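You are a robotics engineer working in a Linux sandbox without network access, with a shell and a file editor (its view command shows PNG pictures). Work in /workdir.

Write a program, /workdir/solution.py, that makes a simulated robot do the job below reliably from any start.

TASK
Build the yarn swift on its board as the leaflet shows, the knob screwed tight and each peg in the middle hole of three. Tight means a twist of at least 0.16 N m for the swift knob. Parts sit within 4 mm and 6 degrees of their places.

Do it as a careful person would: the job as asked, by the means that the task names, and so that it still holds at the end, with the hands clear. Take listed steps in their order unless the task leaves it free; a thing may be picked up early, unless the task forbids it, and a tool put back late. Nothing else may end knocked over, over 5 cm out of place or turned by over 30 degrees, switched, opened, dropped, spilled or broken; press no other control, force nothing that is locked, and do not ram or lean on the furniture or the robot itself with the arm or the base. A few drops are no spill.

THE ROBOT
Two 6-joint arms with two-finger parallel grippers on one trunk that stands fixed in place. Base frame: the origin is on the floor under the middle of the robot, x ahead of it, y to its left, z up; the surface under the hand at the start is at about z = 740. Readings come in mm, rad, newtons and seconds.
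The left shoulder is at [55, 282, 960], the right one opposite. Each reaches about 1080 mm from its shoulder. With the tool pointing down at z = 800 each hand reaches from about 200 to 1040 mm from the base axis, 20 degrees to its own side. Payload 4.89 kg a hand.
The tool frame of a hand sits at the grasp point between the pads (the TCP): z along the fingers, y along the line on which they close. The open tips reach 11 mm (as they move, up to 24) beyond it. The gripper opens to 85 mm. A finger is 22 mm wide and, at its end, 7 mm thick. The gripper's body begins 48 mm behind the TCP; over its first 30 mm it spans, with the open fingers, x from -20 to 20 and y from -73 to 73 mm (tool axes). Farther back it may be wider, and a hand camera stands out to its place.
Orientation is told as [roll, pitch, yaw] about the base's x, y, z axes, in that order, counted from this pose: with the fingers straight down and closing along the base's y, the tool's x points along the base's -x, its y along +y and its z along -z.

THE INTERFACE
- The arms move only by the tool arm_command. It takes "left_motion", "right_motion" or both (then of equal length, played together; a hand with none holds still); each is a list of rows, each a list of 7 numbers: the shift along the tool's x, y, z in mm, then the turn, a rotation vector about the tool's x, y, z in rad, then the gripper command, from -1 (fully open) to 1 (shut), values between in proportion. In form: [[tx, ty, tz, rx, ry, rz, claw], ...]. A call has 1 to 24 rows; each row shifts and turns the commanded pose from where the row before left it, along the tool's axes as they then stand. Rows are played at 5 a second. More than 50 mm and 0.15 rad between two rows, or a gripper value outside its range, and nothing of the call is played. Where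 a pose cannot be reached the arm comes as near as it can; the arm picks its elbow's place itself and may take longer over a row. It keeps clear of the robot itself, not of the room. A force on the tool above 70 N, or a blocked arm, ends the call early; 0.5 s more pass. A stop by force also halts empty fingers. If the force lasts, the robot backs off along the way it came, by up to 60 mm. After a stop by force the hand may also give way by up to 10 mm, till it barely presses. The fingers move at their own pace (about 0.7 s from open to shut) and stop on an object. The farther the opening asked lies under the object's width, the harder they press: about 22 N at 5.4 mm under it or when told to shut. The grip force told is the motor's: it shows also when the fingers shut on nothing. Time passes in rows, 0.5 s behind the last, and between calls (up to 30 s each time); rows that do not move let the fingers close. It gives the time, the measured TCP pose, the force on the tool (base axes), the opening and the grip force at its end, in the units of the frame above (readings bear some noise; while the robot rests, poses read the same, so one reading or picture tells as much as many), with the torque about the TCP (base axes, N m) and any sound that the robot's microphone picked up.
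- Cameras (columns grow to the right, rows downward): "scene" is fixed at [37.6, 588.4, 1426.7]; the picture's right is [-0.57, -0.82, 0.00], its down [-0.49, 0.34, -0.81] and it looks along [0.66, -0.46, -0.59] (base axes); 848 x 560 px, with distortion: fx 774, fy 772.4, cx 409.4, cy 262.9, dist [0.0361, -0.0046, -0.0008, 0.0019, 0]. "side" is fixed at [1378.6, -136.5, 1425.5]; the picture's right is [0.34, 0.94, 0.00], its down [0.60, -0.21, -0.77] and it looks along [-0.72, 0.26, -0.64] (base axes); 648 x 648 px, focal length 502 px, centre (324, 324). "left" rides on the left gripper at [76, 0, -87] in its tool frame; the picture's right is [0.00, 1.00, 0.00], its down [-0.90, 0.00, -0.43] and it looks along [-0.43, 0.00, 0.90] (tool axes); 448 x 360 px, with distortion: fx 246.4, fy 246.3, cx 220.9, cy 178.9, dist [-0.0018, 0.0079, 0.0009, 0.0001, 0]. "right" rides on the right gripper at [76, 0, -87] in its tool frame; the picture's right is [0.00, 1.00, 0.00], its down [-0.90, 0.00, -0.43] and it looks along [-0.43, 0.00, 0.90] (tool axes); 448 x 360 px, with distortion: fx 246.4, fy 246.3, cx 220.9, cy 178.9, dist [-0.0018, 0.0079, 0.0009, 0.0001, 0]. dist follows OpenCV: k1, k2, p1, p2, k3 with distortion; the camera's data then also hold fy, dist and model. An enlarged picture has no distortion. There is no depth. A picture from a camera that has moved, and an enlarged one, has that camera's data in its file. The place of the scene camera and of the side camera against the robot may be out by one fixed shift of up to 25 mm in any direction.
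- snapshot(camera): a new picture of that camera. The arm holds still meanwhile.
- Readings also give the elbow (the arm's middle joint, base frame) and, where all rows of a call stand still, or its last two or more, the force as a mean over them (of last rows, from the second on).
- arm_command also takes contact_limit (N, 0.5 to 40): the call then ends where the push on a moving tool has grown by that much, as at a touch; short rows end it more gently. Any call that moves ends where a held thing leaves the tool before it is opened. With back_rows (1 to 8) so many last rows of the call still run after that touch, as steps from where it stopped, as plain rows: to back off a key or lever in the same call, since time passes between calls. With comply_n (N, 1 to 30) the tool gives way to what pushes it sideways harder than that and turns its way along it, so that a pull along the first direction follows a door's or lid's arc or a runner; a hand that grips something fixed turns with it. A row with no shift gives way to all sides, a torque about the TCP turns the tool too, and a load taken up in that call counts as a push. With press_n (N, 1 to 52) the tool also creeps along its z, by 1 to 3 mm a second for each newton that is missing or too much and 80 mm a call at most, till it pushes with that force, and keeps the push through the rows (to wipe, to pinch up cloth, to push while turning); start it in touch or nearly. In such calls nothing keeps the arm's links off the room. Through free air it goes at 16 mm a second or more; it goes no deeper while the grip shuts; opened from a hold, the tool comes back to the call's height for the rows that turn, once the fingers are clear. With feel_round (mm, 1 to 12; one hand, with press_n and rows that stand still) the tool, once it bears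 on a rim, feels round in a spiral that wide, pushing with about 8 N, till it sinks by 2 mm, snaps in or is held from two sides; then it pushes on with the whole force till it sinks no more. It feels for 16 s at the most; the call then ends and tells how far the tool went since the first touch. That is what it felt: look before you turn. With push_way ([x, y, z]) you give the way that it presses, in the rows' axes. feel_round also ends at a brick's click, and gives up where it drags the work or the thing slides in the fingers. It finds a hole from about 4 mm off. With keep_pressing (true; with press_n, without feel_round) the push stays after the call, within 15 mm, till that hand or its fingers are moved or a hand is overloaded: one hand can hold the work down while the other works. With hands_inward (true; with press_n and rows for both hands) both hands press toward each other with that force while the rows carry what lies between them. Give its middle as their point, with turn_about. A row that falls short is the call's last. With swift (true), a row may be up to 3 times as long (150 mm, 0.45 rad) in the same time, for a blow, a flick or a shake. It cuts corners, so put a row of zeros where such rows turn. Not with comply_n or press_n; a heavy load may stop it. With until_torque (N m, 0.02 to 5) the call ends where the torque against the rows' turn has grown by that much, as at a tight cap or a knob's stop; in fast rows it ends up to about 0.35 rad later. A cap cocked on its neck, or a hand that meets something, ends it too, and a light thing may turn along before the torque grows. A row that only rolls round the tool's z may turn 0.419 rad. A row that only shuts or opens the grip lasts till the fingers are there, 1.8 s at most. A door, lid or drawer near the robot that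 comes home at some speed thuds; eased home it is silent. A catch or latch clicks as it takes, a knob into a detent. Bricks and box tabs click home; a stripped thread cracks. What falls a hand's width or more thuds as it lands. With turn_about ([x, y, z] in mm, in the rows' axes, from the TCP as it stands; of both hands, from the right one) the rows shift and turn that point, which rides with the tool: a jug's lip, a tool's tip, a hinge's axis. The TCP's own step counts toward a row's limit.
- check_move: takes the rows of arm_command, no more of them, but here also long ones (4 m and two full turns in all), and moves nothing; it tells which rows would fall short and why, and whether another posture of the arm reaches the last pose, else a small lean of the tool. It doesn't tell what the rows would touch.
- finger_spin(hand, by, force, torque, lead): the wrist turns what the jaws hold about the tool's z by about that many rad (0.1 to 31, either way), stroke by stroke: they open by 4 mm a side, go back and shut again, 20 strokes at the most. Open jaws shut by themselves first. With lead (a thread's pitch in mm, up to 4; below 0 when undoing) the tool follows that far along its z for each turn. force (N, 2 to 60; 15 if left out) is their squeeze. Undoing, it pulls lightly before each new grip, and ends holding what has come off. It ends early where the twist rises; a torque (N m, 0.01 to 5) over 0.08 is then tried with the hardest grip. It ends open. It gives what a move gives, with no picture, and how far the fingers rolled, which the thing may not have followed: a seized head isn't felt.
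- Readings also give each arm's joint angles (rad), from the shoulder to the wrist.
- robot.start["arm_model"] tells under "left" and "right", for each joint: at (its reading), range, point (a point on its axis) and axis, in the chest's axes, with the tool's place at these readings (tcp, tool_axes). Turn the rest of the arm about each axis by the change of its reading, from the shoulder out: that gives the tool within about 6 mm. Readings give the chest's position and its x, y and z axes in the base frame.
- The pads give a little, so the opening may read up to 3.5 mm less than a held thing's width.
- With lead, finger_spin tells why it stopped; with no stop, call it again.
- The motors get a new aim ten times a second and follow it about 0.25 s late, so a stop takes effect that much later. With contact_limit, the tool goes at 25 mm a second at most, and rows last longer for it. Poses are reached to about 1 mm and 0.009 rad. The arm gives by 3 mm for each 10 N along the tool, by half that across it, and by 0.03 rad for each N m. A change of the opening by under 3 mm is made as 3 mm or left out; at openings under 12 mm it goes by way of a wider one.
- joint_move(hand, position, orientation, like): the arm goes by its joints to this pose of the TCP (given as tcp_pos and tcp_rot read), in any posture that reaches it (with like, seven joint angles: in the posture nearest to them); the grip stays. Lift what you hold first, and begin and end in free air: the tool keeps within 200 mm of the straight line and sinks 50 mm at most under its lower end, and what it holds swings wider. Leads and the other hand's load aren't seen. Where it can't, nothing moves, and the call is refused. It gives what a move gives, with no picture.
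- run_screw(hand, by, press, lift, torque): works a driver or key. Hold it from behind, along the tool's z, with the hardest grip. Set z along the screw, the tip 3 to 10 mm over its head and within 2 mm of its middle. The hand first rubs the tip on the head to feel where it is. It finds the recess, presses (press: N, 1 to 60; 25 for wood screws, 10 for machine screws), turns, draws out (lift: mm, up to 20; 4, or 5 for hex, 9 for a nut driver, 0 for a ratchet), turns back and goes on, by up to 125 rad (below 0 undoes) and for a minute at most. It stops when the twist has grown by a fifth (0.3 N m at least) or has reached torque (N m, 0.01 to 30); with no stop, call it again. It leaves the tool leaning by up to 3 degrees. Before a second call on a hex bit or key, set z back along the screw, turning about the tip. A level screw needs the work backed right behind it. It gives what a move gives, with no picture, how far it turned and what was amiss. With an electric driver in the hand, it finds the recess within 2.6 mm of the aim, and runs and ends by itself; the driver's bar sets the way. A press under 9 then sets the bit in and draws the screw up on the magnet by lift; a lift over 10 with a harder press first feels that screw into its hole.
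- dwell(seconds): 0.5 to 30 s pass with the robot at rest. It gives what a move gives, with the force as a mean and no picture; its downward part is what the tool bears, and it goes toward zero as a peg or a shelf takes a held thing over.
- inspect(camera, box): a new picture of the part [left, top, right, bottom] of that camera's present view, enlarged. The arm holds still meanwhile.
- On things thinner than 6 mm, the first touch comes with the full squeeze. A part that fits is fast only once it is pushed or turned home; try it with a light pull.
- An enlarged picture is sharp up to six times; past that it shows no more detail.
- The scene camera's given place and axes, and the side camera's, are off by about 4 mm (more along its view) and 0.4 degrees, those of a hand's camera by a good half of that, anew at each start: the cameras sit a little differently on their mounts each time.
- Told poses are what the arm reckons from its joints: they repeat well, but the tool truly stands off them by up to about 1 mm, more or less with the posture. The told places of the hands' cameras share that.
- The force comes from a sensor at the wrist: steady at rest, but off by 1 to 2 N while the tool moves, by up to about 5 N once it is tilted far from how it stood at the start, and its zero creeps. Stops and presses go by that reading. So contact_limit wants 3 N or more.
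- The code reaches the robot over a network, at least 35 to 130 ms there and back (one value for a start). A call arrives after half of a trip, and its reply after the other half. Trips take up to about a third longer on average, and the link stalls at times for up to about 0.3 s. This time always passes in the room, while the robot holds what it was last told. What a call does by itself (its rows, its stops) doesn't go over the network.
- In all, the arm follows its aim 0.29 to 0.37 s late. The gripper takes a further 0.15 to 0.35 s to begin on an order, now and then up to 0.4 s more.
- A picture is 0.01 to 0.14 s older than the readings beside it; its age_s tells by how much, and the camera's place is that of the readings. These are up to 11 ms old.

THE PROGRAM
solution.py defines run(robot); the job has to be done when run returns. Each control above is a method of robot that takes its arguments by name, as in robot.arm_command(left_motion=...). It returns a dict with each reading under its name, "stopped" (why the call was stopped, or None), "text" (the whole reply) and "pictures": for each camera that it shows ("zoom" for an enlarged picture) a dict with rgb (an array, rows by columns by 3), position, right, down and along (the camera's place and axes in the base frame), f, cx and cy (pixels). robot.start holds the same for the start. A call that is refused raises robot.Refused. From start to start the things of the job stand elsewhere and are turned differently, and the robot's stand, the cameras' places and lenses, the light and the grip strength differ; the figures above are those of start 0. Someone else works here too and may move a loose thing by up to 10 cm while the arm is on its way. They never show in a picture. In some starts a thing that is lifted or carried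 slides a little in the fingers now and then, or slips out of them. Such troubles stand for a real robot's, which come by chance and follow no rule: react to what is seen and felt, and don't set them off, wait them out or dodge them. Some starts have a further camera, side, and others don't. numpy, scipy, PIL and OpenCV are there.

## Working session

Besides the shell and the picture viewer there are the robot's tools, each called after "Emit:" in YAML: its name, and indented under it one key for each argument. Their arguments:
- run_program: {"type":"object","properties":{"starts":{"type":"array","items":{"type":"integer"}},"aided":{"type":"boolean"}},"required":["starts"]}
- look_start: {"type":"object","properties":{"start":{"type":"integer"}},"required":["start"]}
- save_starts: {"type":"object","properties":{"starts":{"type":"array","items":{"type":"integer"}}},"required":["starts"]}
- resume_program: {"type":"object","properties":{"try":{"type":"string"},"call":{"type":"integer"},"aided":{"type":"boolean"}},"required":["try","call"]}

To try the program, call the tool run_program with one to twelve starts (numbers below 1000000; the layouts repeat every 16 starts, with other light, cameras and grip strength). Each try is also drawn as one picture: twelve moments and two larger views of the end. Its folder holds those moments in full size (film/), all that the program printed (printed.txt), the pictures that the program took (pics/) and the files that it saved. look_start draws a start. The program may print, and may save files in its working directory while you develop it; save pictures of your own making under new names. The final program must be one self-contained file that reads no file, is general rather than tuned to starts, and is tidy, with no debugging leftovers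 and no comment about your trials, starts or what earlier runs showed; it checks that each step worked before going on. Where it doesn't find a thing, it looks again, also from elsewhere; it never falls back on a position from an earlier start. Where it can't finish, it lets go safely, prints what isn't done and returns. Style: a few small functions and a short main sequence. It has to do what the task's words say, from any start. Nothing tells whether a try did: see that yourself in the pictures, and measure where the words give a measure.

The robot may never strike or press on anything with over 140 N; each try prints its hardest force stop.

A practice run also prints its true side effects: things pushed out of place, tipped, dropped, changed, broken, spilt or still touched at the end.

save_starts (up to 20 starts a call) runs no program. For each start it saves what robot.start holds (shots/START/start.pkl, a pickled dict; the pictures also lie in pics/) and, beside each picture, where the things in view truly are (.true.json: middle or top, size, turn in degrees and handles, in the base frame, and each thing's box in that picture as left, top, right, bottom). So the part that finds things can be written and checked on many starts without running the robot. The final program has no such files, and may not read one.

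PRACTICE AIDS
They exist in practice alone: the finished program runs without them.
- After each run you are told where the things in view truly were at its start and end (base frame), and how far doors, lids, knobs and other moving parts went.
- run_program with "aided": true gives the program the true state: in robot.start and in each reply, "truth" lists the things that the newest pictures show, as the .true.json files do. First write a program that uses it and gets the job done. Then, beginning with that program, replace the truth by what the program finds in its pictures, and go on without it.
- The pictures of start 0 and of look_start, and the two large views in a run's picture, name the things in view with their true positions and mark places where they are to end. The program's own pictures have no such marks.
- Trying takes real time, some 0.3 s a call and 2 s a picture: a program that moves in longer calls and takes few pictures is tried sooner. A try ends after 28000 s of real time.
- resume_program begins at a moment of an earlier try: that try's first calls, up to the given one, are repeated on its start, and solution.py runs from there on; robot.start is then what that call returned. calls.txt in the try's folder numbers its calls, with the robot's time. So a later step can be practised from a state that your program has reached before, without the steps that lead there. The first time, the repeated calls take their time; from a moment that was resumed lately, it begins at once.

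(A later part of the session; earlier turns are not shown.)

```bash
cd /workdir && for s in 15 13 5; do echo == $s; grep -A8 "> choose_slide" runs/023_start$s/log.txt | grep "slide \[\|limit\|press_n" | cut -c1-170 | head -21; done; grep "fit#.*knob 0.[89]" runs/023_start15/log.txt | awk '$1>520' | head -12 | cut -c1-170
```

```text
== 15
 556.1   slide [ -0. -24.   0.]
 574.4    cmd r 16 {'contact_limit': 4} [902.4, -27.2, 811.1] w 0.0 f [2.0, -0.3, 0.5] mz 0.08 q4 0.85 q7 0.03 STOP stopped in row 9 (right hand): the force on the tool c
 577.2    cmd r 10 {'press_n': 5, 'push_way': [0.3438370085628473, 0.0018780574387826376, 0.939027467352691]} [903.6, -51.5, 809.8] w 0.0 f [2.8, 0.2, 4.7] mz 0.01 q4 0.9
 608.9   slide [7.79 4.5  0.  ]
 619.0    cmd r 15 {'contact_limit': 4} [893.7, -61.8, 810.7] w 0.0 f [1.6, -0.4, 1.2] mz 0.07 q4 0.97 q7 -0.00 STOP stopped in row 7 (right hand): the force on the tool 
 620.5    cmd r 4 {'press_n': 5, 'push_way': [0.33725543285370624, 0.003765642673026287, 0.9414056473943198]} [901.9, -57.5, 810.9] w 0.0 f [0.6, -1.9, 5.5] mz 0.02 q4 0.
 630.2   slide [5.2 3.  0. ]
 643.1    cmd r 15 {'contact_limit': 4} [899.9, -56.0, 809.9] w 0.0 f [2.1, -0.1, 1.7] mz 0.05 q4 0.93 q7 0.00 STOP stopped in row 7 (right hand): the force on the tool c
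 644.5    cmd r 3 {'press_n': 5, 'push_way': [0.3381966772477913, 0.0037642917722959107, 0.9410679240129302]} [905.8, -53.3, 810.3] w 0.0 f [-0.4, -0.9, 4.5] mz 0.03 q4 0
 715.7   slide [-5.2 -3.   0. ]
 726.2    cmd r 16 {'contact_limit': 4} [905.4, -53.8, 810.0] w 0.0 f [2.1, 0.0, 0.5] mz 0.04 q4 0.90 q7 -0.00 STOP stopped in row 8 (right hand): the force on the tool c
 727.5    cmd r 3 {'press_n': 5, 'push_way': [0.34195826345027674, 0.0018794290288694504, 0.9397132614817123]} [900.3, -57.0, 809.2] w 0.0 f [2.0, -1.2, 5.6] mz 0.06 q4 0
 834.9   slide [  3.88 -14.49   0.  ]
 853.7    cmd l 17 {'contact_limit': 4} [899.4, 243.1, 807.8] w 0.0 f [0.5, 0.2, 0.5] mz 0.03 q4 0.81 q7 0.05 STOP stopped in row 11 (left hand): the force on the tool ch
 855.8    cmd l 7 {'press_n': 5, 'push_way': [0.003999989333341988, 0.0029999715000700237, 0.9999875000500413]} [903.9, 229.4, 807.8] w 0.0 f [-0.8, 2.9, 6.2] mz -0.04 q4
 870.0   slide [ 2.33 -8.69  0.  ]
 890.4    cmd l 16 {'contact_limit': 4} [902.5, 231.6, 807.8] w 0.0 f [0.1, 0.4, 0.7] mz 0.01 q4 0.76 q7 0.07 STOP stopped in row 11 (left hand): the force on the tool ch
 892.0    cmd l 4 {'press_n': 5, 'push_way': [-0.0019999986666668114, 0.0029999895000130247, 0.9999935000130414]} [905.5, 223.9, 807.6] w 0.0 f [-0.4, 2.8, 6.0] mz -0.02 
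 934.2   slide [-0. -6.  0.]
 951.9    cmd l 15 {'contact_limit': 4} [902.8, 223.9, 807.6] w 0.0 f [0.2, 0.1, 0.5] mz 0.01 q4 0.75 q7 0.07 STOP stopped in row 10 (left hand): the force on the tool ch
 953.5    cmd l 4 {'press_n': 5, 'push_way': [-0.001999998666666811, -0.003999981333365867, 0.9999900000273332]} [903.3, 218.8, 807.8] w 0.0 f [1.0, 2.2, 5.5] mz -0.01 q4
== 13
 497.8   slide [5.2 3.  0. ]
 513.8    cmd r 16 {'contact_limit': 4} [849.2, -113.3, 795.8] w 0.0 f [-0.6, -0.3, 0.2] mz 0.01 q4 0.88 q7 -0.05 STOP stopped in row 9 (right hand): the force on the too
 515.1    cmd r 3 {'press_n': 5, 'push_way': [0.001999998666667055, 0.001999994666670933, 0.9999960000053334]} [853.8, -109.7, 796.4] w 0.0 f [-2.7, 0.9, 6.4] mz 0.0 q4 0
 528.4   slide [3.  5.2 0. ]
 547.4    cmd r 15 {'contact_limit': 4} [850.4, -115.0, 796.0] w 0.0 f [0.4, 0.1, 0.0] mz 0.0 q4 0.87 q7 -0.05 STOP stopped in row 8 (right hand): the force on the tool c
 548.9    cmd r 4 {'press_n': 5, 'push_way': [-0.003999989333341744, 0.002999971500070024, 0.9999875000500414]} [853.7, -109.3, 796.5] w 0.0 f [-1.4, 0.6, 6.5] mz -0.03 q
 558.5   slide [1.55 5.8  0.  ]
 572.9    cmd r 16 {'contact_limit': 4} [850.5, -112.1, 795.7] w 0.0 f [0.3, 0.4, 1.2] mz 0.02 q4 0.87 q7 -0.05 STOP stopped in row 9 (right hand): the force on the tool 
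 574.3    cmd r 4 {'press_n': 5, 'push_way': [1.2246443498545714e-16, -0.0019999986666669333, 0.9999980000006667]} [852.9, -106.2, 796.5] w 0.0 f [0.6, -0.9, 6.1] mz 0.0 
 983.8   slide [30.   51.96  0.  ]
1008.9    cmd l 15 {'contact_limit': 4} [773.3, -6.6, 799.6] w 0.0 f [1.2, 0.1, -0.7] mz -0.03 q4 1.16 q7 -1.27 STOP stopped in row 15 (left hand): the force on the tool 
1014.0    cmd l 22 {'press_n': 5, 'push_way': [0.34007815050510837, 0.0018807931012427004, 0.9403952967589402]} [802.5, 42.9, 778.2] w 0.0 f [-2.5, -2.5, 4.5] mz -0.01 q4
1544.2   slide [-14.49   3.88   0.  ]
1567.6    cmd r 15 {'contact_limit': 4} [767.4, -13.0, 803.0] w 0.0 f [-0.4, 1.1, -0.5] mz 0.01 q4 1.03 q7 0.09  
1732.9   slide [-23.18   6.21   0.  ]
1748.3    cmd r 16 {'contact_limit': 4} [767.0, -12.3, 802.6] w 0.0 f [-0.3, 0.3, -0.4] mz 0.02 q4 1.04 q7 0.10  
1933.5   slide [36.37 21.    0.  ]
== 5
 517.1   slide [ 25.46 -25.46   0.  ]
 536.2    cmd r 21 {'contact_limit': 4} [862.6, -17.3, 859.6] w 0.0 f [-0.1, -0.1, 4.8] mz 0.02 q4 1.00 q7 0.05 STOP stopped in row 3 (right hand): the force on the tool 
 539.6    cmd r 14 {'press_n': 5, 'push_way': [0.3485278377731611, -0.001874595609646687, 0.9372965550926053]} [887.8, -43.8, 842.7] w 0.0 f [0.1, -0.1, 0.7] mz 0.01 q4 0
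 644.7   slide [-21.21 -21.21   0.  ]
 660.3    cmd r 15 {'contact_limit': 4} [745.5, -347.3, 795.3] w 0.0 f [-0.9, -1.1, 0.2] mz 0.02 q4 1.56 q7 -0.09 STOP stopped in row 9 (right hand): the force on the too
 663.4    cmd r 12 {'press_n': 5, 'push_way': [-0.002999995500001902, -0.0029999820000323994, 0.9999910000269999]} [725.6, -368.1, 794.9] w 0.0 f [1.2, 0.0, 4.4] mz 0.01 
 864.2   slide [28.5  49.36  0.  ]
 538.2   fit#140 knob 0.94 [910.3 -25.5 767.7] tilt 0.7 hd -0.3 moved [ 3.3  0.4 -0.1] err [ 1.3  0.5 -0.3] true tilt 0 yaw 25.0
 591.7   fit#152 knob 0.92 [904.5 -54.8 766.6] tilt 90.0 hd -31.7 moved [ -5.9 -29.3  -1.1] err [ 2.5  0.2 -1.4] true tilt 90 yaw -33.0
 630.2   fit#164 knob 0.99 [910.6 -49.1 766.9] tilt 91.0 hd -30.3 moved [6.1 5.6 0.3] err [ 1.6  1.9 -1.1] true tilt 90 yaw -31.0
 659.2   fit#171 knob 0.85 [914.5 -47.4 766.8] tilt 91.9 hd -28.5 moved [ 3.9  1.8 -0. ] err [ 0.5  0.6 -1.2] true tilt 90 yaw -30.0
 681.1   fit#182 knob 0.97 [915.5 -47.4 767.3] tilt 89.7 hd -30.5 moved [5.  1.7 0.4] err [ 1.5  0.6 -0.7] true tilt 90 yaw -30.0
 741.3   fit#196 knob 0.91 [937.9 -45.2 766. ] tilt 66.0 hd 3.5 moved [22.4  2.2 -1.2] err [-0.1  1.8 -1. ] true tilt 66 yaw -12.0
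 777.0   fit#209 knob 0.96 [938.4 -47.2 766.8] tilt 66.7 hd -86.6 moved [ 0.5 -2.   0.8] err [ 0.4 -0.2 -0.2] true tilt 66 yaw -12.0
 812.9   fit#212 knob 0.91 [899.2 243.9 768. ] tilt 179.1 hd -0.9 moved [-1.1 -0.2  1.9] err [ 1.2  0.9 -0. ] true tilt 180 yaw -16.0
 870.0   fit#224 knob 0.99 [902.4 231.7 767.8] tilt 179.1 hd 0.3 moved [  3.2 -12.2  -0.2] err [ 0.4  1.7 -0.2] true tilt 180 yaw -16.0
 901.0   fit#231 knob 0.97 [903.  222.7 767.9] tilt 179.2 hd 0.2 moved [ 0.6 -9.   0.2] err [-1.  -0.3 -0.1] true tilt 180 yaw -16.0
 962.9   fit#252 knob 0.96 [903.8 217.9 768. ] tilt 179.4 hd -0.4 moved [ 0.8 -4.9  0.1] err [-1.2  0.9 -0. ] true tilt 180 yaw -16.0
1016.0   fit#264 knob 0.98 [903.9 214.3 768.1] tilt 178.9 hd -0.1 moved [ 0.1 -3.6  0.1] err [1.9 1.3 0.1] true tilt 180 yaw -16.0
```

```bash
cd /workdir && ls && wc -l src/*.py && cat src/a_head.py src/b_shapes.py
```

```text
__pycache__
chaos.sh
dev
final.py
mk.sh
mont.py
pics
runs
shots
solution.py
src
start0
summ.py
v
   76 src/a_head.py
  143 src/b_shapes.py
  159 src/c_vision.py
  139 src/d_hand.py
  282 src/e_bench.py
  188 src/f_find.py
  318 src/g_steps.py
 1305 total
"""Build the yarn swift: washer, pale arm, dark arm, knob, four pegs.

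Each part is found by fitting its shape to the hand cameras' pictures, looked at again before
it is gripped and while it is held, and checked once it is in place.
Lengths are in mm, angles in degrees; a pose is a 4 x 4 matrix in the base frame.
"""
import collections
import contextlib
import functools
import itertools

import cv2
import numpy as np
from scipy.spatial import ConvexHull
from scipy.spatial.transform import Rotation

X, Y, Z = np.eye(3)


class Trouble(Exception):
    """A step went wrong in a way that a fresh look and another try may mend."""


# ---------------------------------------------------------------- poses

def unit(v):
    return v / np.maximum(np.linalg.norm(v, axis=-1, keepdims=True), 1e-9)


def frame(rotation=np.eye(3), position=(0, 0, 0)):
    pose = np.eye(4)
    pose[:3, :3], pose[:3, 3] = rotation, position
    return pose


def shift(x=0, y=0, z=0):
    return frame(position=(x, y, z))


def turn(axis, degrees):
    return frame(Rotation.from_rotvec(np.radians(degrees) * np.asarray(axis)).as_matrix())


def inverse(pose):
    return frame(pose[:3, :3].T, -pose[:3, :3].T @ pose[:3, 3])


def carry(pose, points):
    return (np.reshape(points, (-1, 3)) @ pose[:3, :3].T + pose[:3, 3]).reshape(np.shape(points))


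def angle(a, b):
    return np.degrees(np.arccos(np.clip(unit(a) @ unit(b), -1, 1)))


def distance(a, b):
    return np.linalg.norm(a[:3, 3] - b[:3, 3])


def heading_of(pose):
    return np.degrees(np.arctan2(pose[1, 0], pose[0, 0]))


def swing(a, b):
    """The least turn that takes direction a to direction b."""
    return turn(unit(np.cross(a, b) + 1e-7 * X), angle(a, b))


def moved_onto(pose, like, axis):
    """The place of pose and one of its axes, turned about that axis to be as near to like as it can."""
    return frame((swing(like[:3, axis], pose[:3, axis]) @ like)[:3, :3], pose[:3, 3])


def spin_of(pose):
    return Rotation.from_matrix(pose[:3, :3]).as_rotvec()


# ---------------------------------------------------------------- shapes

class Solid:
    """A convex piece of one tint, or a hole's mouth: its faces, and points along its edges."""

    def __init__(self, corners, tint, hollow=False):
        self.corners, self.tint, self.hollow = np.array(corners, float), tint, hollow
        self.middle = self.corners.mean(0)
        self.radius = np.linalg.norm(self.corners - self.middle, axis=1).max()
        hull = ConvexHull(self.corners)
        self.faces = np.unique(hull.equations.round(3), axis=0)
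        edges = []
        for i, k in itertools.product(range(len(hull.simplices)), range(3)):
            j = hull.neighbors[i, k]
            one, other = hull.equations[[i, j], :3]
            if j > i and one @ other < 0.99999:
                a, b = self.corners[np.delete(hull.simplices[i], k)]
                count = round(np.linalg.norm(b - a) / 1.5 + 0.2)
                edges += [(a + (b - a) * (n + 0.5) / count, unit(b - a), one, other) for n in range(count)]
        self.points, self.tangents, *self.sides = np.array(edges).transpose(1, 0, 2)

    def outline(self, eye):
        """Points of the silhouette seen from eye, and the way off the material at each."""
        rays = self.points - eye
        one, other = ((rays * side).sum(1) < 0 for side in self.sides)
        on = one != other
        out = unit(np.cross(self.tangents[on], rays[on]))
        out *= np.sign((out * (self.points[on] - self.middle)).sum(1, keepdims=True))
        return self.points[on], -out if self.hollow else out

    def touches(self, points):
        return (points @ self.faces[:, :3].T + self.faces[:, 3]).max(1) < (-np.inf if self.hollow else 0.1)

    def hides(self, eye, points, margin=0.0):
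        """Which points lie behind this piece, grown by margin, as seen from eye."""
        rays, centre = unit(points - eye), self.middle - eye
        near = (centre @ centre - (rays @ centre) ** 2 < self.radius ** 2) & (not self.hollow)
        rate = rays[near] @ self.faces[:, :3].T
        depth = (margin - self.faces @ [*eye, 1]) / np.where(abs(rate) < 1e-9, 1e-9, rate)
        enter = np.where(rate < 0, depth, 0).max(1)
        leave = np.where(rate >= 0, depth, np.inf).min(1)
        near[near] = (enter < leave) & (enter < np.linalg.norm(points[near] - eye, axis=1) - 1)
        return near


def block(xs, ys, zs, tint=None):
    return Solid(list(itertools.product(xs, ys, zs)), tint)


def turned(profile, tint=None, sides=24, x=0, hollow=False):
    """A round piece about z, from (radius, height) pairs."""
    around = np.arange(sides) * 2 * np.pi / sides
    return Solid([(x + r * np.cos(a), r * np.sin(a), z) for r, z in profile for a in around], tint, hollow)


def bore(radius, z, tint, x=0):
    return turned([(radius, z - 0.02), (radius, z + 0.02)], tint, 20, x, hollow=True)


ARM_END = 210 * X


def swift_arm(tint, notch_up):
    middle = (-9, 0) if notch_up else (0, 9)
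    bars = [block((14.2 * s, 210 * s), (-14, 14), (-9, 9), tint) for s in (1, -1)]
    holes = [bore(4.3, 8, tint, s * x) for x in (110, 150, 190) for s in (1, -1)]
    return [*bars, block((-14.2, 14.2), (-14, 14), middle, tint), bore(5.4, middle[1] - 1, tint), *holes]


def pad(side):
    corner = [(7 + 4 * np.cos(a), 7 + 4 * np.sin(a)) for a in np.linspace(0, np.pi / 2, 4)]
    rim = [(s * x, z) for x, z in [*corner, (11, -26.5)] for s in (1, -1)]
    return Solid([(x, side * y, z) for x, z in rim for y in (42.6, 44.1)], 'black')


# The loose parts, about their middles, standing as they do in the finished swift.
WASHER = [turned([(20, -5), (20, 5)], 'white', 48), bore(5.3, 4, 'white')]
PALE_ARM = swift_arm('pale', notch_up=True)
DARK_ARM = swift_arm('dark', notch_up=False)
KNOB = [turned([(9, -2), (15.4, 0), (15.8, 13), (13, 16)], 'black', 32),
        turned([(8.7, -16), (8.7, -2)], 'pale'), bore(3, -16, 'pale')]
PEG = [turned([(6.4, 30), (9, 34.7), (9, 39.2), (7.8, 41.5), (4, 43.5)], 'purple'),
       turned([(6.75, -25), (6.3, 32)], 'purple'),
       turned([(8, -27.5), (8, -21), (6.7, -19)], 'purple'),
       turned([(3, -43.7), (4, -42.7), (4, -26)], 'pale', 16)]

# The base and its board, about the foot of the spindle's axis, x away from the robot.
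BASE = [turned([(79.85, 0), (79.85, 15.4), (74, 22)], 'pale', 96),
        turned([(5, 22), (5, 50)]), turned([(3, 50), (3, 63)])]
FIXTURES = [piece for s in (1, -1) for piece in (block((-89, 19), (256 * s, 284 * s), (0, 18), 'teal'),
                                                 block((82 * s, 90 * s), (-13, 13), (0, 8), 'teal'),
                                                 block((-13, 13), (82 * s, 90 * s), (0, 8), 'teal'))]
BOARD_THICKNESS = 12
SLAB = [block((-215, 115), (-340, 340), (-BOARD_THICKNESS, 0))]
LEAFLET_ROOM = [block((x, 500), (y, 600), (0, z)) for x, y, z in ((160, 50, 60), (185, 50, 140), (235, -10, 270))]

PADS = [pad(1), pad(-1)]


def tip_length(opening):
    """How far the fingertips reach beyond the TCP."""
    return np.sqrt(57 ** 2 - (opening / 2 - 6) ** 2) - 32.7


@functools.lru_cache
def gripper(opening):
    """The hand in its tool frame, as boxes and as a cloud of points."""
    half, tip = opening / 2, tip_length(opening)
    boxes = [((-21, 21), (-74, 74), (-78, -47)), ((-42, 42), (-66, 66), (-170, -78)),
             ((42, 100), (-26, 26), (-125, -74))]
    for s in (1, -1):
        boxes += [((-7, 7), (s * half, s * (half + 7.5)), (tip - 3, tip)),
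                  ((-11, 11), (s * half, s * (half + 7.5)), (tip - 38, tip - 2)),
                  ((-11, 11), (s * (half + 7), s * (half + 14)), (tip - 38, tip - 13)),
                  ((-20, 20), (s * (half + 1), s * (half + 30)), (-48, tip - 36))]
    cloud = [point for box in boxes
             for point in itertools.product(*(np.linspace(a, b, int(abs(b - a) / 9) + 2) for a, b in box))]
    return [block(*box) for box in boxes[:1] + boxes[3:]], np.array(cloud)


class Relief:
    """The height of the bench at every spot, in cells of 2 mm, with each thing widened by margin."""

    def __init__(self, things, table, margin=2):
        heights = np.full((900, 700), table, np.float32)
        pieces = [carry(pose, solid.corners) for solids, pose in things for solid in solids if not solid.hollow]
        for corners in sorted(pieces, key=lambda corners: corners[:, 2].max()):
            cv2.fillConvexPoly(heights, cv2.convexHull(self.cells(corners)), float(corners[:, 2].max()))
        self.heights = cv2.dilate(heights, np.ones((margin + 1, margin + 1)))

    @staticmethod
    def cells(points):
        return np.clip(np.rint(points[:, :2] / 2) + (0, 450), 0, (699, 899)).astype(np.int32)

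    def under(self, points):
        """The points of the surface straight below these."""
        column, row = self.cells(points).T
        return np.column_stack([points[:, :2], self.heights[row, column]])

    def headroom(self, points):
        return (points - self.under(points))[:, 2].min()
```

```bash
cd /workdir && cat src/c_vision.py src/d_hand.py
```

```text
# ---------------------------------------------------------------- seeing

HUES = {'pale': (68, 24), 'dark': (34, 20), 'purple': (-58, 35), 'teal': (178, 25)}


def likeness(rgb, tint):
    """How much each colour looks like the tint, from 0 to 1, in light or in shade."""
    light = rgb.mean(-1)
    red, green, blue = np.moveaxis(np.log(rgb + 6), -1, 0)
    chroma = red - green + 1j * (green - blue)
    vivid = np.clip((abs(chroma) - 0.1) / 0.18, 0, 1)
    if tint == 'white':
        return light / 255 * (1 - vivid)
    if tint == 'black':
        return np.clip(1.2 - light / 130, 0, 1) * np.clip(1.6 - 2 * abs(chroma), 0, 1)
    hue, spread = HUES[tint]
    off_hue = (np.angle(chroma, deg=True) - hue + 180) % 360 - 180
    return vivid * np.exp(-(off_hue / spread) ** 2)


class View:
    """An undistorted picture with its camera's pose and the things known to stand in the way."""

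    def __init__(self, picture, camera, screens=()):
        self.rgb = cv2.GaussianBlur(picture['rgb'].astype(np.float32), (0, 0), 0.8)
        self.focal, self.centre = picture['f'], np.array([picture['cx'], picture['cy']])
        self.camera, self.eye, self.screens = camera, camera[:3, 3], list(screens)

    def pixels(self, points):
        local = carry(inverse(self.camera), points)
        return (self.centre + self.focal * local[..., :2] / np.maximum(local[..., 2:], 1)).astype(np.float32)

    def read(self, image, points):
        at = self.pixels(points)
        return cv2.remap(image, at[..., 0], at[..., 1], cv2.INTER_LINEAR, borderMode=cv2.BORDER_REPLICATE)

    def grain(self, points):
        """The size of a pixel at these points."""
        return (points - self.eye) @ self.camera[:3, 2] / self.focal

    def shows(self, points, shape=None):
        """Which of these points of a shape are in the picture and not behind another thing."""
        at = self.pixels(points)
        seen = ((at > 3) & (at < np.array(self.rgb.shape[1::-1]) - 4)).all(1)
        for solids, pose in self.screens:
            eye, local = carry(inverse(pose), self.eye), carry(inverse(pose), points)
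            for solid in solids if solids is not shape else []:
                seen[seen] = ~solid.hides(eye, local[seen])
        return seen


def outline(solids, pose, eye, shows=None):
    """The shape's edges as seen from eye: points, ways off the material, tints, and weights.

    The weights give small pieces and holes a fair say beside long edges.
    """
    eye = carry(inverse(pose), eye)
    tinted = [solid for solid in solids if solid.tint]
    points, outs = zip(*(solid.outline(eye) for solid in tinted))
    owner = np.repeat(np.arange(len(tinted)), [len(line) for line in points])
    points, outs = np.vstack(points), np.vstack(outs)
    keep = shows(carry(pose, points), solids) if shows else np.ones(len(points), bool)
    holes = np.array([solid.hollow for solid in tinted])[owner]
    for solid in solids:
        test = keep & np.array([other is not solid for other in tinted])[owner]
        seam = solid.touches(points[test]) & ~holes[test]
        keep[test] = ~seam & ~solid.hides(eye, points[test] + 0.3 * outs[test], -0.7)
    owner = owner[keep]
    weights = 1 / np.sqrt(np.bincount(owner)[owner] + 10)
    tints = np.array([solid.tint for solid in tinted])[owner]
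    return carry(pose, points[keep]), outs[keep] @ pose[:3, :3].T, tints, weights


def edges(view, points, outs, tints, reach):
    """How far off each outline point the picture's edge lies, and how clear it is (0 to 1)."""
    grain = view.grain(points)
    step = np.maximum(grain * 0.7, reach / 14)
    ticks = np.arange(-20, 21)
    colours = view.read(view.rgb, points[:, None] + (step[:, None] * ticks)[..., None] * outs[:, None])
    like = np.zeros(colours.shape[:2])
    for tint in set(tints):
        like[tints == tint] = likeness(colours[tints == tint], tint)
    jump = np.linalg.norm(colours[:, 5:-3] - colours[:, 3:-5], axis=2)
    contrast = np.linalg.norm(colours[:, 7:-1] - colours[:, 1:-7], axis=2) / (colours[:, 4:-4].mean(2) + 25)
    clear = np.tanh(contrast / 0.25) * np.sqrt(like[:, :-8] * (1 - 0.8 * like[:, 8:]))
    peak = (jump[:, 1:-1] >= jump[:, :-2]) & (jump[:, 1:-1] > jump[:, 2:])
    offset = step[:, None] * ticks[5:-5]
    near = np.exp(-(offset / np.maximum(reach, 2 * grain)[:, None]) ** 2)
    best = (peak * (clear * np.sqrt(jump))[:, 1:-1] * near).argmax(1)
    row = np.arange(len(points))
    before, top, after = (jump[row, best + n] for n in range(3))
    fine = np.clip((after - before) / (2 * np.maximum(2 * top - before - after, 1e-6)), -1, 1)
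    return offset[row, best] + fine * step, clear[row, best + 1] * peak[row, best]


def fit(solids, pose, view, reach=5.0, slack=(5, 5, 5, 6, 6, 6), axes=np.eye(3)):
    """Pull the shape onto the picture's edges. Gives its pose and the share of its outline found.

    slack is how far it may be from the pose given, along and about axes.
    """
    to_axes = np.kron(np.eye(2), axes.T)
    stiffness = to_axes.T / np.array([*slack[:3], *np.radians(slack[3:])]) ** 2 @ to_axes
    moved = np.zeros(6)
    for reach in np.geomspace(reach, 0.7, 7):
        points, outs, tints, weights = outline(solids, pose, view.eye, view.shows)
        if len(points) < 20:
            return pose, 0.0
        gap, clear = edges(view, points, outs, tints, reach)
        lever, grain = np.hstack([outs, np.cross(points - pose[:3, 3], outs)]), view.grain(points)
        noise, change = 0.2 * reach + 0.7 * grain, np.zeros(6)
        for width in (4, 2, 1, 1):
            trust = 2.5 * weights * clear / (1 + ((gap - lever @ change) / (width * noise)) ** 2) ** 2 / noise ** 2
            change = np.linalg.solve(lever.T * trust @ lever + stiffness, lever.T @ (trust * gap) - stiffness @ moved)
        moved += change
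        pose = frame(Rotation.from_rotvec(change[3:]).as_matrix() @ pose[:3, :3], pose[:3, 3] + change[:3])
    found = np.clip(clear / 0.3, 0, 1) * (abs(gap - lever @ change) < 0.35 + grain)
    return pose, np.average(found, weights=weights / grain)


def best_fit(solids, guesses, view, enough=0.93, **how):
    best = None, -1.0
    for guess in guesses:
        best = max(best, fit(solids, guess, view, **how), key=lambda result: result[1])
        if best[1] >= enough:
            break
    return best


def search(solids, rests, ground, view):
    """Where the picture's colours suggest the shape, as (score, pose) pairs.

    rests are the poses in which it can lie on the origin; ground holds the points that it may lie on.
    """
    maps = {solid.tint: likeness(view.rgb, solid.tint) for solid in solids if solid.tint}
    inked = cv2.dilate(maps[solids[0].tint], np.ones((7, 7))) > 0.3
    ground = ground[view.shows(ground + rests[0][:3, 3])]
    ground = ground[inked[tuple(view.pixels(ground + rests[0][:3, 3]).astype(int).T[::-1])]]
    patch_size = max(120, 4 * solids[0].radius)
    patches, patch_of = np.unique(ground[:, :2] // patch_size, axis=0, return_inverse=True)
    results = []
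    for patch, rest in itertools.product(range(len(patches)), rests):
        spots = ground[patch_of.ravel() == patch]
        middle = spots.mean(0)
        points, outs, tints, weights = outline(solids, shift(*middle) @ rest, view.eye)
        for count in (16, 110):
            picks = np.searchsorted(weights.cumsum(), (np.arange(count) + 0.5) / count * weights.sum())
            score = np.zeros(len(spots))
            for tint in set(tints[picks]):
                pick = picks[tints[picks] == tint]
                probes = (spots - middle)[:, None] + points[pick]
                inner, outer = (view.read(maps[tint], probes + way * outs[pick]) for way in (-3.5, 3.5))
                score += (inner - outer).sum(1) / count
            order = np.argsort(-score)[:250]
            spots, score = spots[order], score[order]
        apart = np.flatnonzero(np.linalg.norm(spots - spots[0], axis=1) > 30)
        results += [(score[n], shift(*spots[n]) @ rest) for n in [0, *apart[:1]]]
    return results


# ---------------------------------------------------------------- the hands

OPEN = 85
WRIST_BALL = np.array([(x, y, -np.sqrt(46 ** 2 - x * x - y * y))
                       for x, y in itertools.product(range(-44, 45, 11), repeat=2) if np.hypot(x, y) < 46])


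def camera_pose(picture):
    return frame(np.column_stack([picture[key] for key in ('right', 'down', 'along')]), picture['position'])


class Hand:
    """One arm with its gripper and camera. load is the kind of part it holds, at pose held in the tool."""

    def __init__(self, robot, name):
        self.robot, self.name, self.side = robot, name, 1 if name == 'left' else -1
        self.shoulder = np.add(robot.start['chest position'], robot.start['arm_model'][name]['point'][0])
        self.home = shift(450, 420 * self.side, 1100) @ turn(Y, 180)
        self.lens = robot.start['pictures'][name]
        self.note(robot.start)
        self.mount = self.told_mount = inverse(self.pose) @ camera_pose(self.lens)
        self.opening, self.load, self.held = OPEN, None, None

    def note(self, reply):
        rotation = Rotation.from_euler('xyz', reply[f'{self.name}_tcp_rot']).as_matrix()
        self.pose = frame(rotation, reply[f'{self.name}_tcp_pos']) @ turn(Y, 180)
        self.width, self.twist = reply[f'{self.name}_gripper_width'], reply[f'{self.name}_moment'][2]

    def joints(self, position, pointing):
        """Where the three wrist joints stand, from the tool backward."""
        last = position - 242 * pointing
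        dx, dy, _ = (last - self.shoulder).T
        heading = np.arctan2(dy, dx) + self.side * np.arcsin(134 / np.hypot(dx, dy))
        across = np.transpose([-np.sin(heading), np.cos(heading), 0 * heading])
        middle = last - 100 * unit(np.cross(pointing, across))
        return last, middle, middle + self.side * 134 * across

    def strain(self, poses):
        """How awkward each of these tool poses is for the arm; infinite where it can't take it."""
        x, y, z, position = np.moveaxis(poses[:, :3], 2, 0)
        last, middle, first = self.joints(position, z)
        stretch = np.linalg.norm(first - self.shoulder, axis=1)
        roll = np.degrees(np.arccos((x * unit(middle - last)).sum(1).clip(-1, 1)))
        askew = abs((z * unit(middle - first)).sum(1))
        cost = (stretch / 300 + np.maximum(stretch - 795, 0) / 15 + (roll / 150) ** 2
                + angle(z, -Z) / 30 + 3 * abs(y[:, 2]))
        return np.where((stretch < 814.5) & (roll < 168) & (askew < 0.85), cost, np.inf)

    def posture(self, pose):
        """A tool pose as its place, the way it points and the roll of the last joint."""
        last, middle, _ = self.joints(pose[:3, 3], pose[:3, 2])
        x, y, _ = (middle - last) @ pose[:3, :3]
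        return np.array([*pose[:3, 3], *pose[:3, 2], np.arctan2(-y, x)])

    def pose_in(self, posture):
        """The tool pose of a posture, drawn in toward the shoulder if it is out of reach."""
        position, z = posture[:3], unit(posture[3:6])
        for _ in range(4):
            last, middle, first = self.joints(position, z)
            excess = max(np.linalg.norm(first - self.shoulder) - 815.5, 0)
            position = position - excess * unit((first - self.shoulder) * (1, 1, 0))
        x = carry(turn(z, np.degrees(posture[6])), unit(middle - last))
        return frame(np.column_stack([x, np.cross(z, x), z]), position)

    def within_reach(self, pose):
        return self.pose_in(self.posture(pose))

    def line(self, start, end):
        """Tool poses from one posture to another."""
        span = np.linalg.norm((end - start) / (35, 35, 35, 0.12, 0.12, 0.12, 0.13))
        return [self.pose_in(posture) for posture in np.linspace(start, end, int(span) + 2)]

    def body(self, pose, opening):
        """Points of the gripper, the wrist and the forearm's end, with the tool at pose."""
        last, middle, first = self.joints(pose[:3, 3], pose[:3, 2])
        chain = [last + 60 * pose[:3, 2], last, middle, first, first + 200 * unit(self.shoulder - first)]
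        centres = np.vstack([np.linspace(a, b, 4) for a, b in itertools.pairwise(chain)])
        return np.vstack([carry(pose, gripper(round(opening))[1]), *(centres[:, None] + WRIST_BALL)])

    def play(self, poses, stride=40, **guard):
        """Take the tool through these poses. Tells whether it was stopped on the way."""
        rows, claw = [], 1 - 2 * self.opening / OPEN
        for start, end in itertools.pairwise([self.pose, *poses, poses[-1]]):
            step, spin = (inverse(start) @ end)[:3, 3], spin_of(inverse(start) @ end)
            count = int(max(np.linalg.norm(step) / stride, np.linalg.norm(spin) / 0.148)) + 1
            rows += [[*Rotation.from_rotvec(-spin * n / count).apply(step / count), *spin / count, claw]
                     for n in range(count)]
        for n in range(0, len(rows), 24):
            reply = self.robot.arm_command(**{f'{self.name}_motion': np.array(rows[n:n + 24]).tolist()}, **guard)
            self.note(reply)
            if reply['stopped']:
                return True
        return False

    def move(self, *poses, stride=40):
        if self.play(poses, stride) or distance(self.pose, poses[-1]) > 12:
            raise Trouble(f'the {self.name} hand was stopped on its way')

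    def glide(self, goal):
        self.move(*self.line(self.posture(self.pose), self.posture(goal))[1:])

    def lift(self, height):
        self.move(self.within_reach(shift(z=height) @ self.pose), stride=12)

    def jaws(self, opening):
        self.opening = opening
        self.play([self.pose])

    def burden(self):
        """The shape and pose of what the hand holds, as a list of one or none."""
        return [(self.load.solids, self.pose @ self.held)] if self.load else []

    def holding(self):
        self.play([self.pose])
        return self.load is not None and self.width > self.load.width / 3

    def look(self, points=None, screens=()):
        """A view through the hand's camera, enlarged to take in these points."""
        size = np.array(self.lens['rgb'].shape[1::-1])
        at = np.array([0 * size, size]) if points is None else View(self.lens, self.pose @ self.mount).pixels(points)
        low, high = np.clip([at.min(0) - 8, at.max(0) + 8], 0, size)
        half = size / 2 * max(*(high - low) / size, 1 / 6)
        middle = np.clip((low + high) / 2, half, size - half)
        box = np.rint([*middle - half, *middle + half]).astype(int).tolist()
        picture = self.robot.inspect(camera=self.name, box=box)['pictures']['zoom']
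        self.pose = camera_pose(picture) @ inverse(self.told_mount)
        return View(picture, self.pose @ self.mount, [(gripper(round(self.width))[0], self.pose), *screens])

    def calibrate(self):
        """Correct the camera's place on the hand by where it sees the open pads. Tells if it saw them."""
        view = self.look(carry(self.pose, np.vstack([solid.corners for solid in PADS])))
        view.screens = []
        guesses = [self.pose @ shift(*offset) for offset in itertools.product((-2, 2), (-2, 2), (-3, 0, 3))]
        pads, _ = best_fit(PADS, guesses, view, enough=0.97, reach=3, slack=(4, 4, 4, 0.2, 0.2, 0.2))
        pads, score = fit(PADS, pads, view, reach=1, slack=(3, 3, 3, 0.2, 0.2, 0.2))
        if score > 0.85:
            self.mount = inverse(pads) @ view.camera
        return score > 0.85
```

```bash
cd /workdir && cat src/e_bench.py
```

```text
# ---------------------------------------------------------------- the bench

WORK_AREA = shift(800, 0, 750)
VIEWPOINTS = [(x, y * s, z, yaw * s) for x, y, z, yaw in
              ((-175, 190, 440, 0), (-60, 260, 340, -70), (-110, 70, 300, 25)) for s in (1, -1)]
TABLE_EDGE = -255
MEETING_PLACE = shift(590, 0, 930)
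KNOB_HOME = shift(z=67)
STAND_OFF = 45
HOVER = 14
LEANS = sorted({s * lean for s in (1, -1) for lean in (0, 5, 10, 15, 25, 35, 45, 65, 90, 115, 135, 140, 150)})


class Kind:
    """A sort of part. loose holds where they were seen, seats the places on the swift still to fill.

    entry is how far above its seat it first meets the swift. It is gripped across one of the widths
    at one of the spots, and can lie tipped over by one of the tilts.
    """

    def __init__(self, name, solids, seats, entry, widths, spots, tilts=(0,)):
        self.name, self.solids, self.entry, self.spots = name, solids, entry, spots
        self.seats, self.filled, self.loose = seats, [], []
        self.widths, self.width, self.opening, self.tilts = widths, widths[0], widths[0] + 13, tilts
        self.points = np.vstack([solid.points[::3] for solid in solids])
        self.round = np.ptp(self.points[:, 0]) < 100
        rolls = [0] if self.round else sorted({s * tilt % 360 for tilt in tilts for s in (1, -1)})
        leans = [lean for lean in LEANS if abs(lean) < 50 + self.round * max(tilts)]
        depths = [13, 6, 3, 1] if self.round else [13, 6, 3, 1, -5]
        choices = list(itertools.product(spots, rolls, leans, depths))
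        self.grips = np.array([shift(*spot) @ turn(X, roll) @ turn(Y, 180 + lean)
                               @ shift(z=depth - tip_length(self.width)) for spot, roll, lean, depth in choices])
        self.weakness = [6 / max(depth + 2, 0.2) + spots.index(spot) / 4 for spot, _, _, depth in choices]
        self.depths = np.array([depth for *_, depth in choices])

    def rests(self, step, tilts=()):
        """The poses in which it can lie on the origin, step degrees apart."""
        return [shift(z=-carry(turn(X, tilt), self.points)[:, 2].min()) @ turn(Z, yaw) @ turn(X, tilt)
                for tilt in (*self.tilts, *tilts)
                for yaw in range(0, 360 if tilt % 180 else 1 if self.round else 180, step)]

    def stances(self, pose):
        """The poses in which it looks the same as in this one, and offers the jaws a level grip."""
        if self.round:
            pose = pose @ turn(Z, np.degrees(np.arctan2(pose[2, 1], pose[2, 0])))
        step = 4 if self.round and abs(pose[2, 2]) > 0.8 else 180
        return np.array([pose @ turn(Z, spin) for spin in range(0, 360, step)])

    def nearest_stance(self, pose, like):
        """The same place as pose, turned about the part's axis to be as near to like as it can."""
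        if self.round:
            return moved_onto(pose, like, 2)
        return pose @ turn(Z, 0 if pose[:3, 0] @ like[:3, 0] > 0 else 180)


def parts_list():
    """The parts in the leaflet's order."""
    arm_spots = [(x, 0, 0) for x in (32, -32, 45, -45)]
    peg_seats = [turn(Z, yaw) @ shift(150, 0, 77.5) for yaw in (0, 90, -90, 180)]
    return [Kind('washer', WASHER, [shift(z=27)], 41, [40.3], [(0, 0, 0)]),
            Kind('pale arm', PALE_ARM, [shift(z=41) @ turn(Z, 90)], 31, [28, 18], arm_spots, (0, 90, 180)),
            Kind('dark arm', DARK_ARM, [shift(z=41)], 22, [28, 18], arm_spots, (0, 90, 180)),
            Kind('knob', KNOB, [shift(z=75)], 4, [31.4], [(0, 0, 5)], (0, 66, 180)),
            Kind('peg', PEG, peg_seats, 16, [17.6], [(0, 0, 37)], (0, 89))]


class Bench:
    """What is known of the scene: the board, the swift as built so far, the loose parts and the hands."""

    def __init__(self, robot):
        self.hands = [Hand(robot, 'left'), Hand(robot, 'right')]
        self.kinds, self.built = parts_list(), list(BASE)
        self.board = self.swift = WORK_AREA
        self.viewpoints, self.tried_grips = itertools.cycle(VIEWPOINTS), []

    def other(self, hand):
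        return self.hands[hand is self.hands[0]]

    def screens(self):
        """What may hide a part from a camera."""
        return [(FIXTURES, self.board), (self.built, self.swift), *self.hands[0].burden(), *self.hands[1].burden()]

    def empty_seats(self):
        return [kind for kind in self.kinds for _ in kind.seats]

    def build_in(self, kind, pose):
        """Count the part at pose as a piece of the swift from now on."""
        seat = kind.seats.pop(0)
        kind.filled.append(seat)
        kind.loose = [other for other in kind.loose if distance(other, pose) > 20]
        if not kind.round:
            self.swift = self.swift @ turn(Z, (heading_of(pose) - heading_of(self.swift @ seat) + 90) % 180 - 90)
        seat = KNOB_HOME if kind.solids is KNOB else seat
        self.built += [Solid(carry(seat, solid.corners), solid.tint, solid.hollow) for solid in kind.solids]

    def relief(self, *more, margin=2, but=None):
        loose = [(kind.solids, pose) for kind in self.kinds for pose in kind.loose if pose is not but]
        things = [(SLAB + FIXTURES + LEAFLET_ROOM, self.board), (self.built, self.swift), *loose, *more]
        return Relief(things, self.board[2, 3] - BOARD_THICKNESS, margin)

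    def route(self, hand, goal):
        """The lowest way up, across and down to goal that keeps clear of everything."""
        def room(relief, pose):
            load = carry(pose @ hand.held, hand.load.points) if hand.load else np.empty((0, 3))
            return relief.headroom(np.vstack([hand.body(pose, max(hand.width, hand.opening)), load]))

        tight, wide = (self.relief(*self.other(hand).burden(), margin=margin) for margin in (2, 20))
        start, end = hand.posture(hand.pose), hand.posture(hand.within_reach(goal))
        for height in min(start[2], end[2]) + np.arange(0, 400, 20):
            above = [np.array([*posture[:2], max(posture[2], height), *posture[3:]]) for posture in (start, end)]
            up, across, down = hand.line(start, above[0]), hand.line(*above), hand.line(end, above[1])
            if (all(room(wide, pose) > 15 for pose in across) and
                    all(room(tight, pose) > min(room(tight, leg[0]), 3) - 1 for leg in (up, down) for pose in leg)):
                return up[1:] + across + down[::-1]
        raise Trouble(f'there is no clear way for the {hand.name} hand')

    def travel(self, hand, goal):
        """Take one hand to goal, with the other out of its way unless it holds something."""
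        other = self.other(hand)
        if not other.load and distance(other.pose, other.home) > 30:
            other.move(*self.route(other, other.home))
        hand.move(*self.route(hand, goal), stride=18 if hand.load else 40)

    def look_from(self, x, y, z, yaw):
        """Take the nearer hand, open, to this place over the board."""
        hand = self.hands[int(y < 0)]
        self.travel(hand, self.board @ shift(x, y, z) @ turn(Z, yaw) @ turn(Y, 170))
        hand.jaws(OPEN)
        return hand

    def next_viewpoint(self):
        return self.look_from(*next(self.viewpoints))

    def visit(self, pose):
        """Take a hand to where a part at pose lies close before its camera and across the picture."""
        pose = inverse(self.board) @ pose
        try:
            return self.look_from(*pose[:2, 3], 220, heading_of(pose) % 180 - 90)
        except Trouble:
            return self.next_viewpoint()


# ---------------------------------------------------------------- choosing a grip

Plan = collections.namedtuple('Plan', 'cost hand grip start goal')


def cheapest(plans):
    return min((plan for plan in plans if plan.cost < np.inf), key=lambda plan: plan.cost, default=None)


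def effort(hand, tools, kind):
    """The strain of gripping at each tool pose, with the way in and the way out."""
    ways = tools, tools @ shift(z=-STAND_OFF), shift(z=kind.entry + HOVER) @ tools
    return np.max([hand.strain(poses) for poses in ways], axis=0)


def holds(bench, kind, pose, choices, but=None):
    """For each (hand, grip number) that can hold a part at pose: its cost and the part's stance.

    A grip like one that was tried before costs more.
    """
    tight, wide = (bench.relief(margin=margin, but=but) for margin in (4, 10))
    itself, cloud = Relief([(kind.solids, pose)], 0), gripper(round(kind.opening))[1]
    closing, backed = shift(z=tip_length(kind.width) - tip_length(kind.opening)), shift(z=-STAND_OFF)
    stances, ways = kind.stances(pose), {}
    for hand, number in choices:
        tools, best = stances @ kind.grips[number], np.inf
        costs = effort(hand, tools, kind) + sum(3 * np.exp(-(((tools - tried) / (1, 1, 1, 25)) ** 2).sum((1, 2)))
                                                for tried in bench.tried_grips)
        for n in np.argsort(costs):
            if costs[n] >= best:
                break
            around = carry(tools[n] @ closing, cloud)
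            if min(tight.headroom(around), itself.headroom(around[cloud[:, 2] < -45])) > 1.5:
                body = np.vstack([hand.body(tools[n] @ offset, kind.opening) for offset in (closing, backed)])
                cost = costs[n] + max(-wide.headroom(body), 0) / 15
                if cost < best and tight.headroom(body) > 1.5:
                    best, ways[hand, number] = cost, (cost, stances[n])
    return ways


def transfers(kind, here, there):
    """The plans that take a part from one place to another in a single grip."""
    return [Plan(here[way][0] + there[way][0] + kind.weakness[way[1]], way[0], kind.grips[way[1]],
                 here[way][1], there[way][1]) for way in here if way in there]


def free_places(bench, kind, but=None):
    """Poses on the board in which a part could be set down, with room for the fingers if possible."""
    spots = [(-120, 0), (-180, 0), (-140, 150), (-140, -150), (70, 170), (70, -170)]
    rests = kind.rests(45, tilts=[100] if kind.solids is KNOB else [])
    poses = [bench.board @ shift(*spot) @ rest for spot in spots for rest in rests]
    for relief in (bench.relief(margin=margin, but=but) for margin in (14, 2)):
        places = [pose for pose in poses if relief.headroom(carry(pose, kind.points)) > -1]
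        if places:
            return places
    raise Trouble(f'there is no room for the {kind.name}')


def roll_of(grip):
    """How far round an arm a grip comes from: 0 from its top, 180 from its underside."""
    return abs(np.degrees(np.arctan2(grip[1, 2], -grip[2, 2])))


def detours(bench, kind, part, seat):
    """The plans that take a part to where it can be gripped better.

    Those for an arm that has rolled over have no goal: it has to change hands.
    """
    here = holds(bench, kind, part, itertools.product(bench.hands, range(len(kind.grips))), part)
    if not kind.round and part[2, 2] < 0.7:
        return [plan._replace(goal=None) for plan in transfers(kind, here, here)
                if choose_meeting(bench, kind, plan.hand, plan.grip)]
    plans = []
    for place in free_places(bench, kind, part) if here else []:
        there = transfers(kind, here, holds(bench, kind, place, here, part))
        onward = there and transfers(kind, holds(bench, kind, place, seat, part), seat)
        rest = min((plan.cost for plan in onward), default=30 + angle(place[:3, 2], Z))
        plans += [plan._replace(cost=plan.cost + rest) for plan in there]
    return plans


def choose(bench, kind):
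    """The best plan, if any, to take a loose part to the next seat, in one grip if that can be done."""
    sighted = [(hand, n) for hand in bench.hands for n, grip in enumerate(kind.grips)
               if angle(grip[:3, 2], -Z) < 50 and np.hypot(*(grip @ hand.mount)[:2, 3]) > 40]
    seats = [holds(bench, kind, bench.swift @ kind.seats[0], sighted, part) for part in kind.loose]
    plans = [plan for part, seat in zip(kind.loose, seats)
             for plan in transfers(kind, holds(bench, kind, part, seat, part), seat)]
    return cheapest(plans or detours(bench, kind, kind.loose[0], seats[0]))


def choose_meeting(bench, kind, giver, given):
    """The plan, if any, by which the other hand takes an arm over, a quarter turn nearer to its top."""
    taker, across = bench.other(giver), MEETING_PLACE @ turn(Z, 90 * giver.side * np.sign(given[0, 3]))
    grips = [grip for grip in kind.grips[kind.depths == 6]
             if abs(grip[0, 2]) < 0.01 and 70 < roll_of(given) - roll_of(grip) < 110]
    plans = [Plan(effort(giver, pose @ given[None], kind)[0] + effort(taker, stance @ grip[None], kind)[0],
                  taker, grip, stance, pose)
             for pose in (across @ turn(X, roll) for roll in (45, 135, 225, 315))
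             for stance, grip in itertools.product(kind.stances(pose), grips)
             if (stance @ grip)[1, 3] * taker.side > 40 and max((stance @ grip)[2, 2], (pose @ given)[2, 2]) < 0]
    return cheapest(plans)


def choose_slide(bench, kind, pose):
    """The shift that takes a part to the most open spot that it can be slid to."""
    def overlap(step):
        return np.maximum((tight.under(points + step) - points)[:, 2] - 3, 0).mean()

    tight, wide = (bench.relief(margin=margin, but=pose) for margin in (0, 18))
    points, slides = carry(pose, kind.points), []
    core = points[np.linalg.norm(kind.points, axis=1) < 60]
    rolling = np.cross(pose[:3, 2], Z) * kind.round
    for way in (carry(turn(Z, heading), X) for heading in range(0, 360, 15)):
        for length in range(6, 61, 3):
            step = length * way
            middle = carry(inverse(bench.board), pose[:3, 3] + step)
            if overlap(step) > overlap(0) + 0.05 or middle[0] < TABLE_EDGE + 8 or abs(step @ rolling) > 12:
                break
            crowding = wide.under(core + step)[:, 2].mean() - tight.under(core + step)[:, 2].min()
            slides.append((crowding + length / 100 + np.linalg.norm(middle - (-130, 0, 0)) / 80, step))
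    if not slides:
        raise Trouble(f'the {kind.name} is hemmed in')
    return min(slides, key=lambda slide: slide[0])[1]


def choose_touch(bench, kind, pose, step):
    """The hand and tool pose that set the shut fingertips on a part, with room to slide it by step."""
    others = bench.relief(but=pose)
    spots = np.vstack([np.multiply(kind.spots[:2], share) for share in (1, 0.3, -0.6)])
    tops = Relief([(kind.solids, pose)], 0).under(carry(pose, spots))
    tools = np.array([shift(*top) @ turn(Z, yaw) @ turn(Y, 180 + lean) @ shift(z=-tip_length(0))
                      for top in tops for yaw in range(0, 360, 15) for lean in (0, 20, -20, 40, -40)])
    ways = [(cost, hand, tool) for hand in bench.hands
            for cost, tool in zip(effort(hand, tools, kind) + effort(hand, shift(*step) @ tools, kind), tools)]
    for cost, hand, tool in sorted(ways, key=lambda way: way[0]):
        if cost < np.inf and all(others.headroom(hand.body(end @ tool, 0)) > 0 for end in (shift(), shift(*step))):
            return hand, tool
    raise Trouble(f'the {kind.name} lies where no hand can get at it')
```

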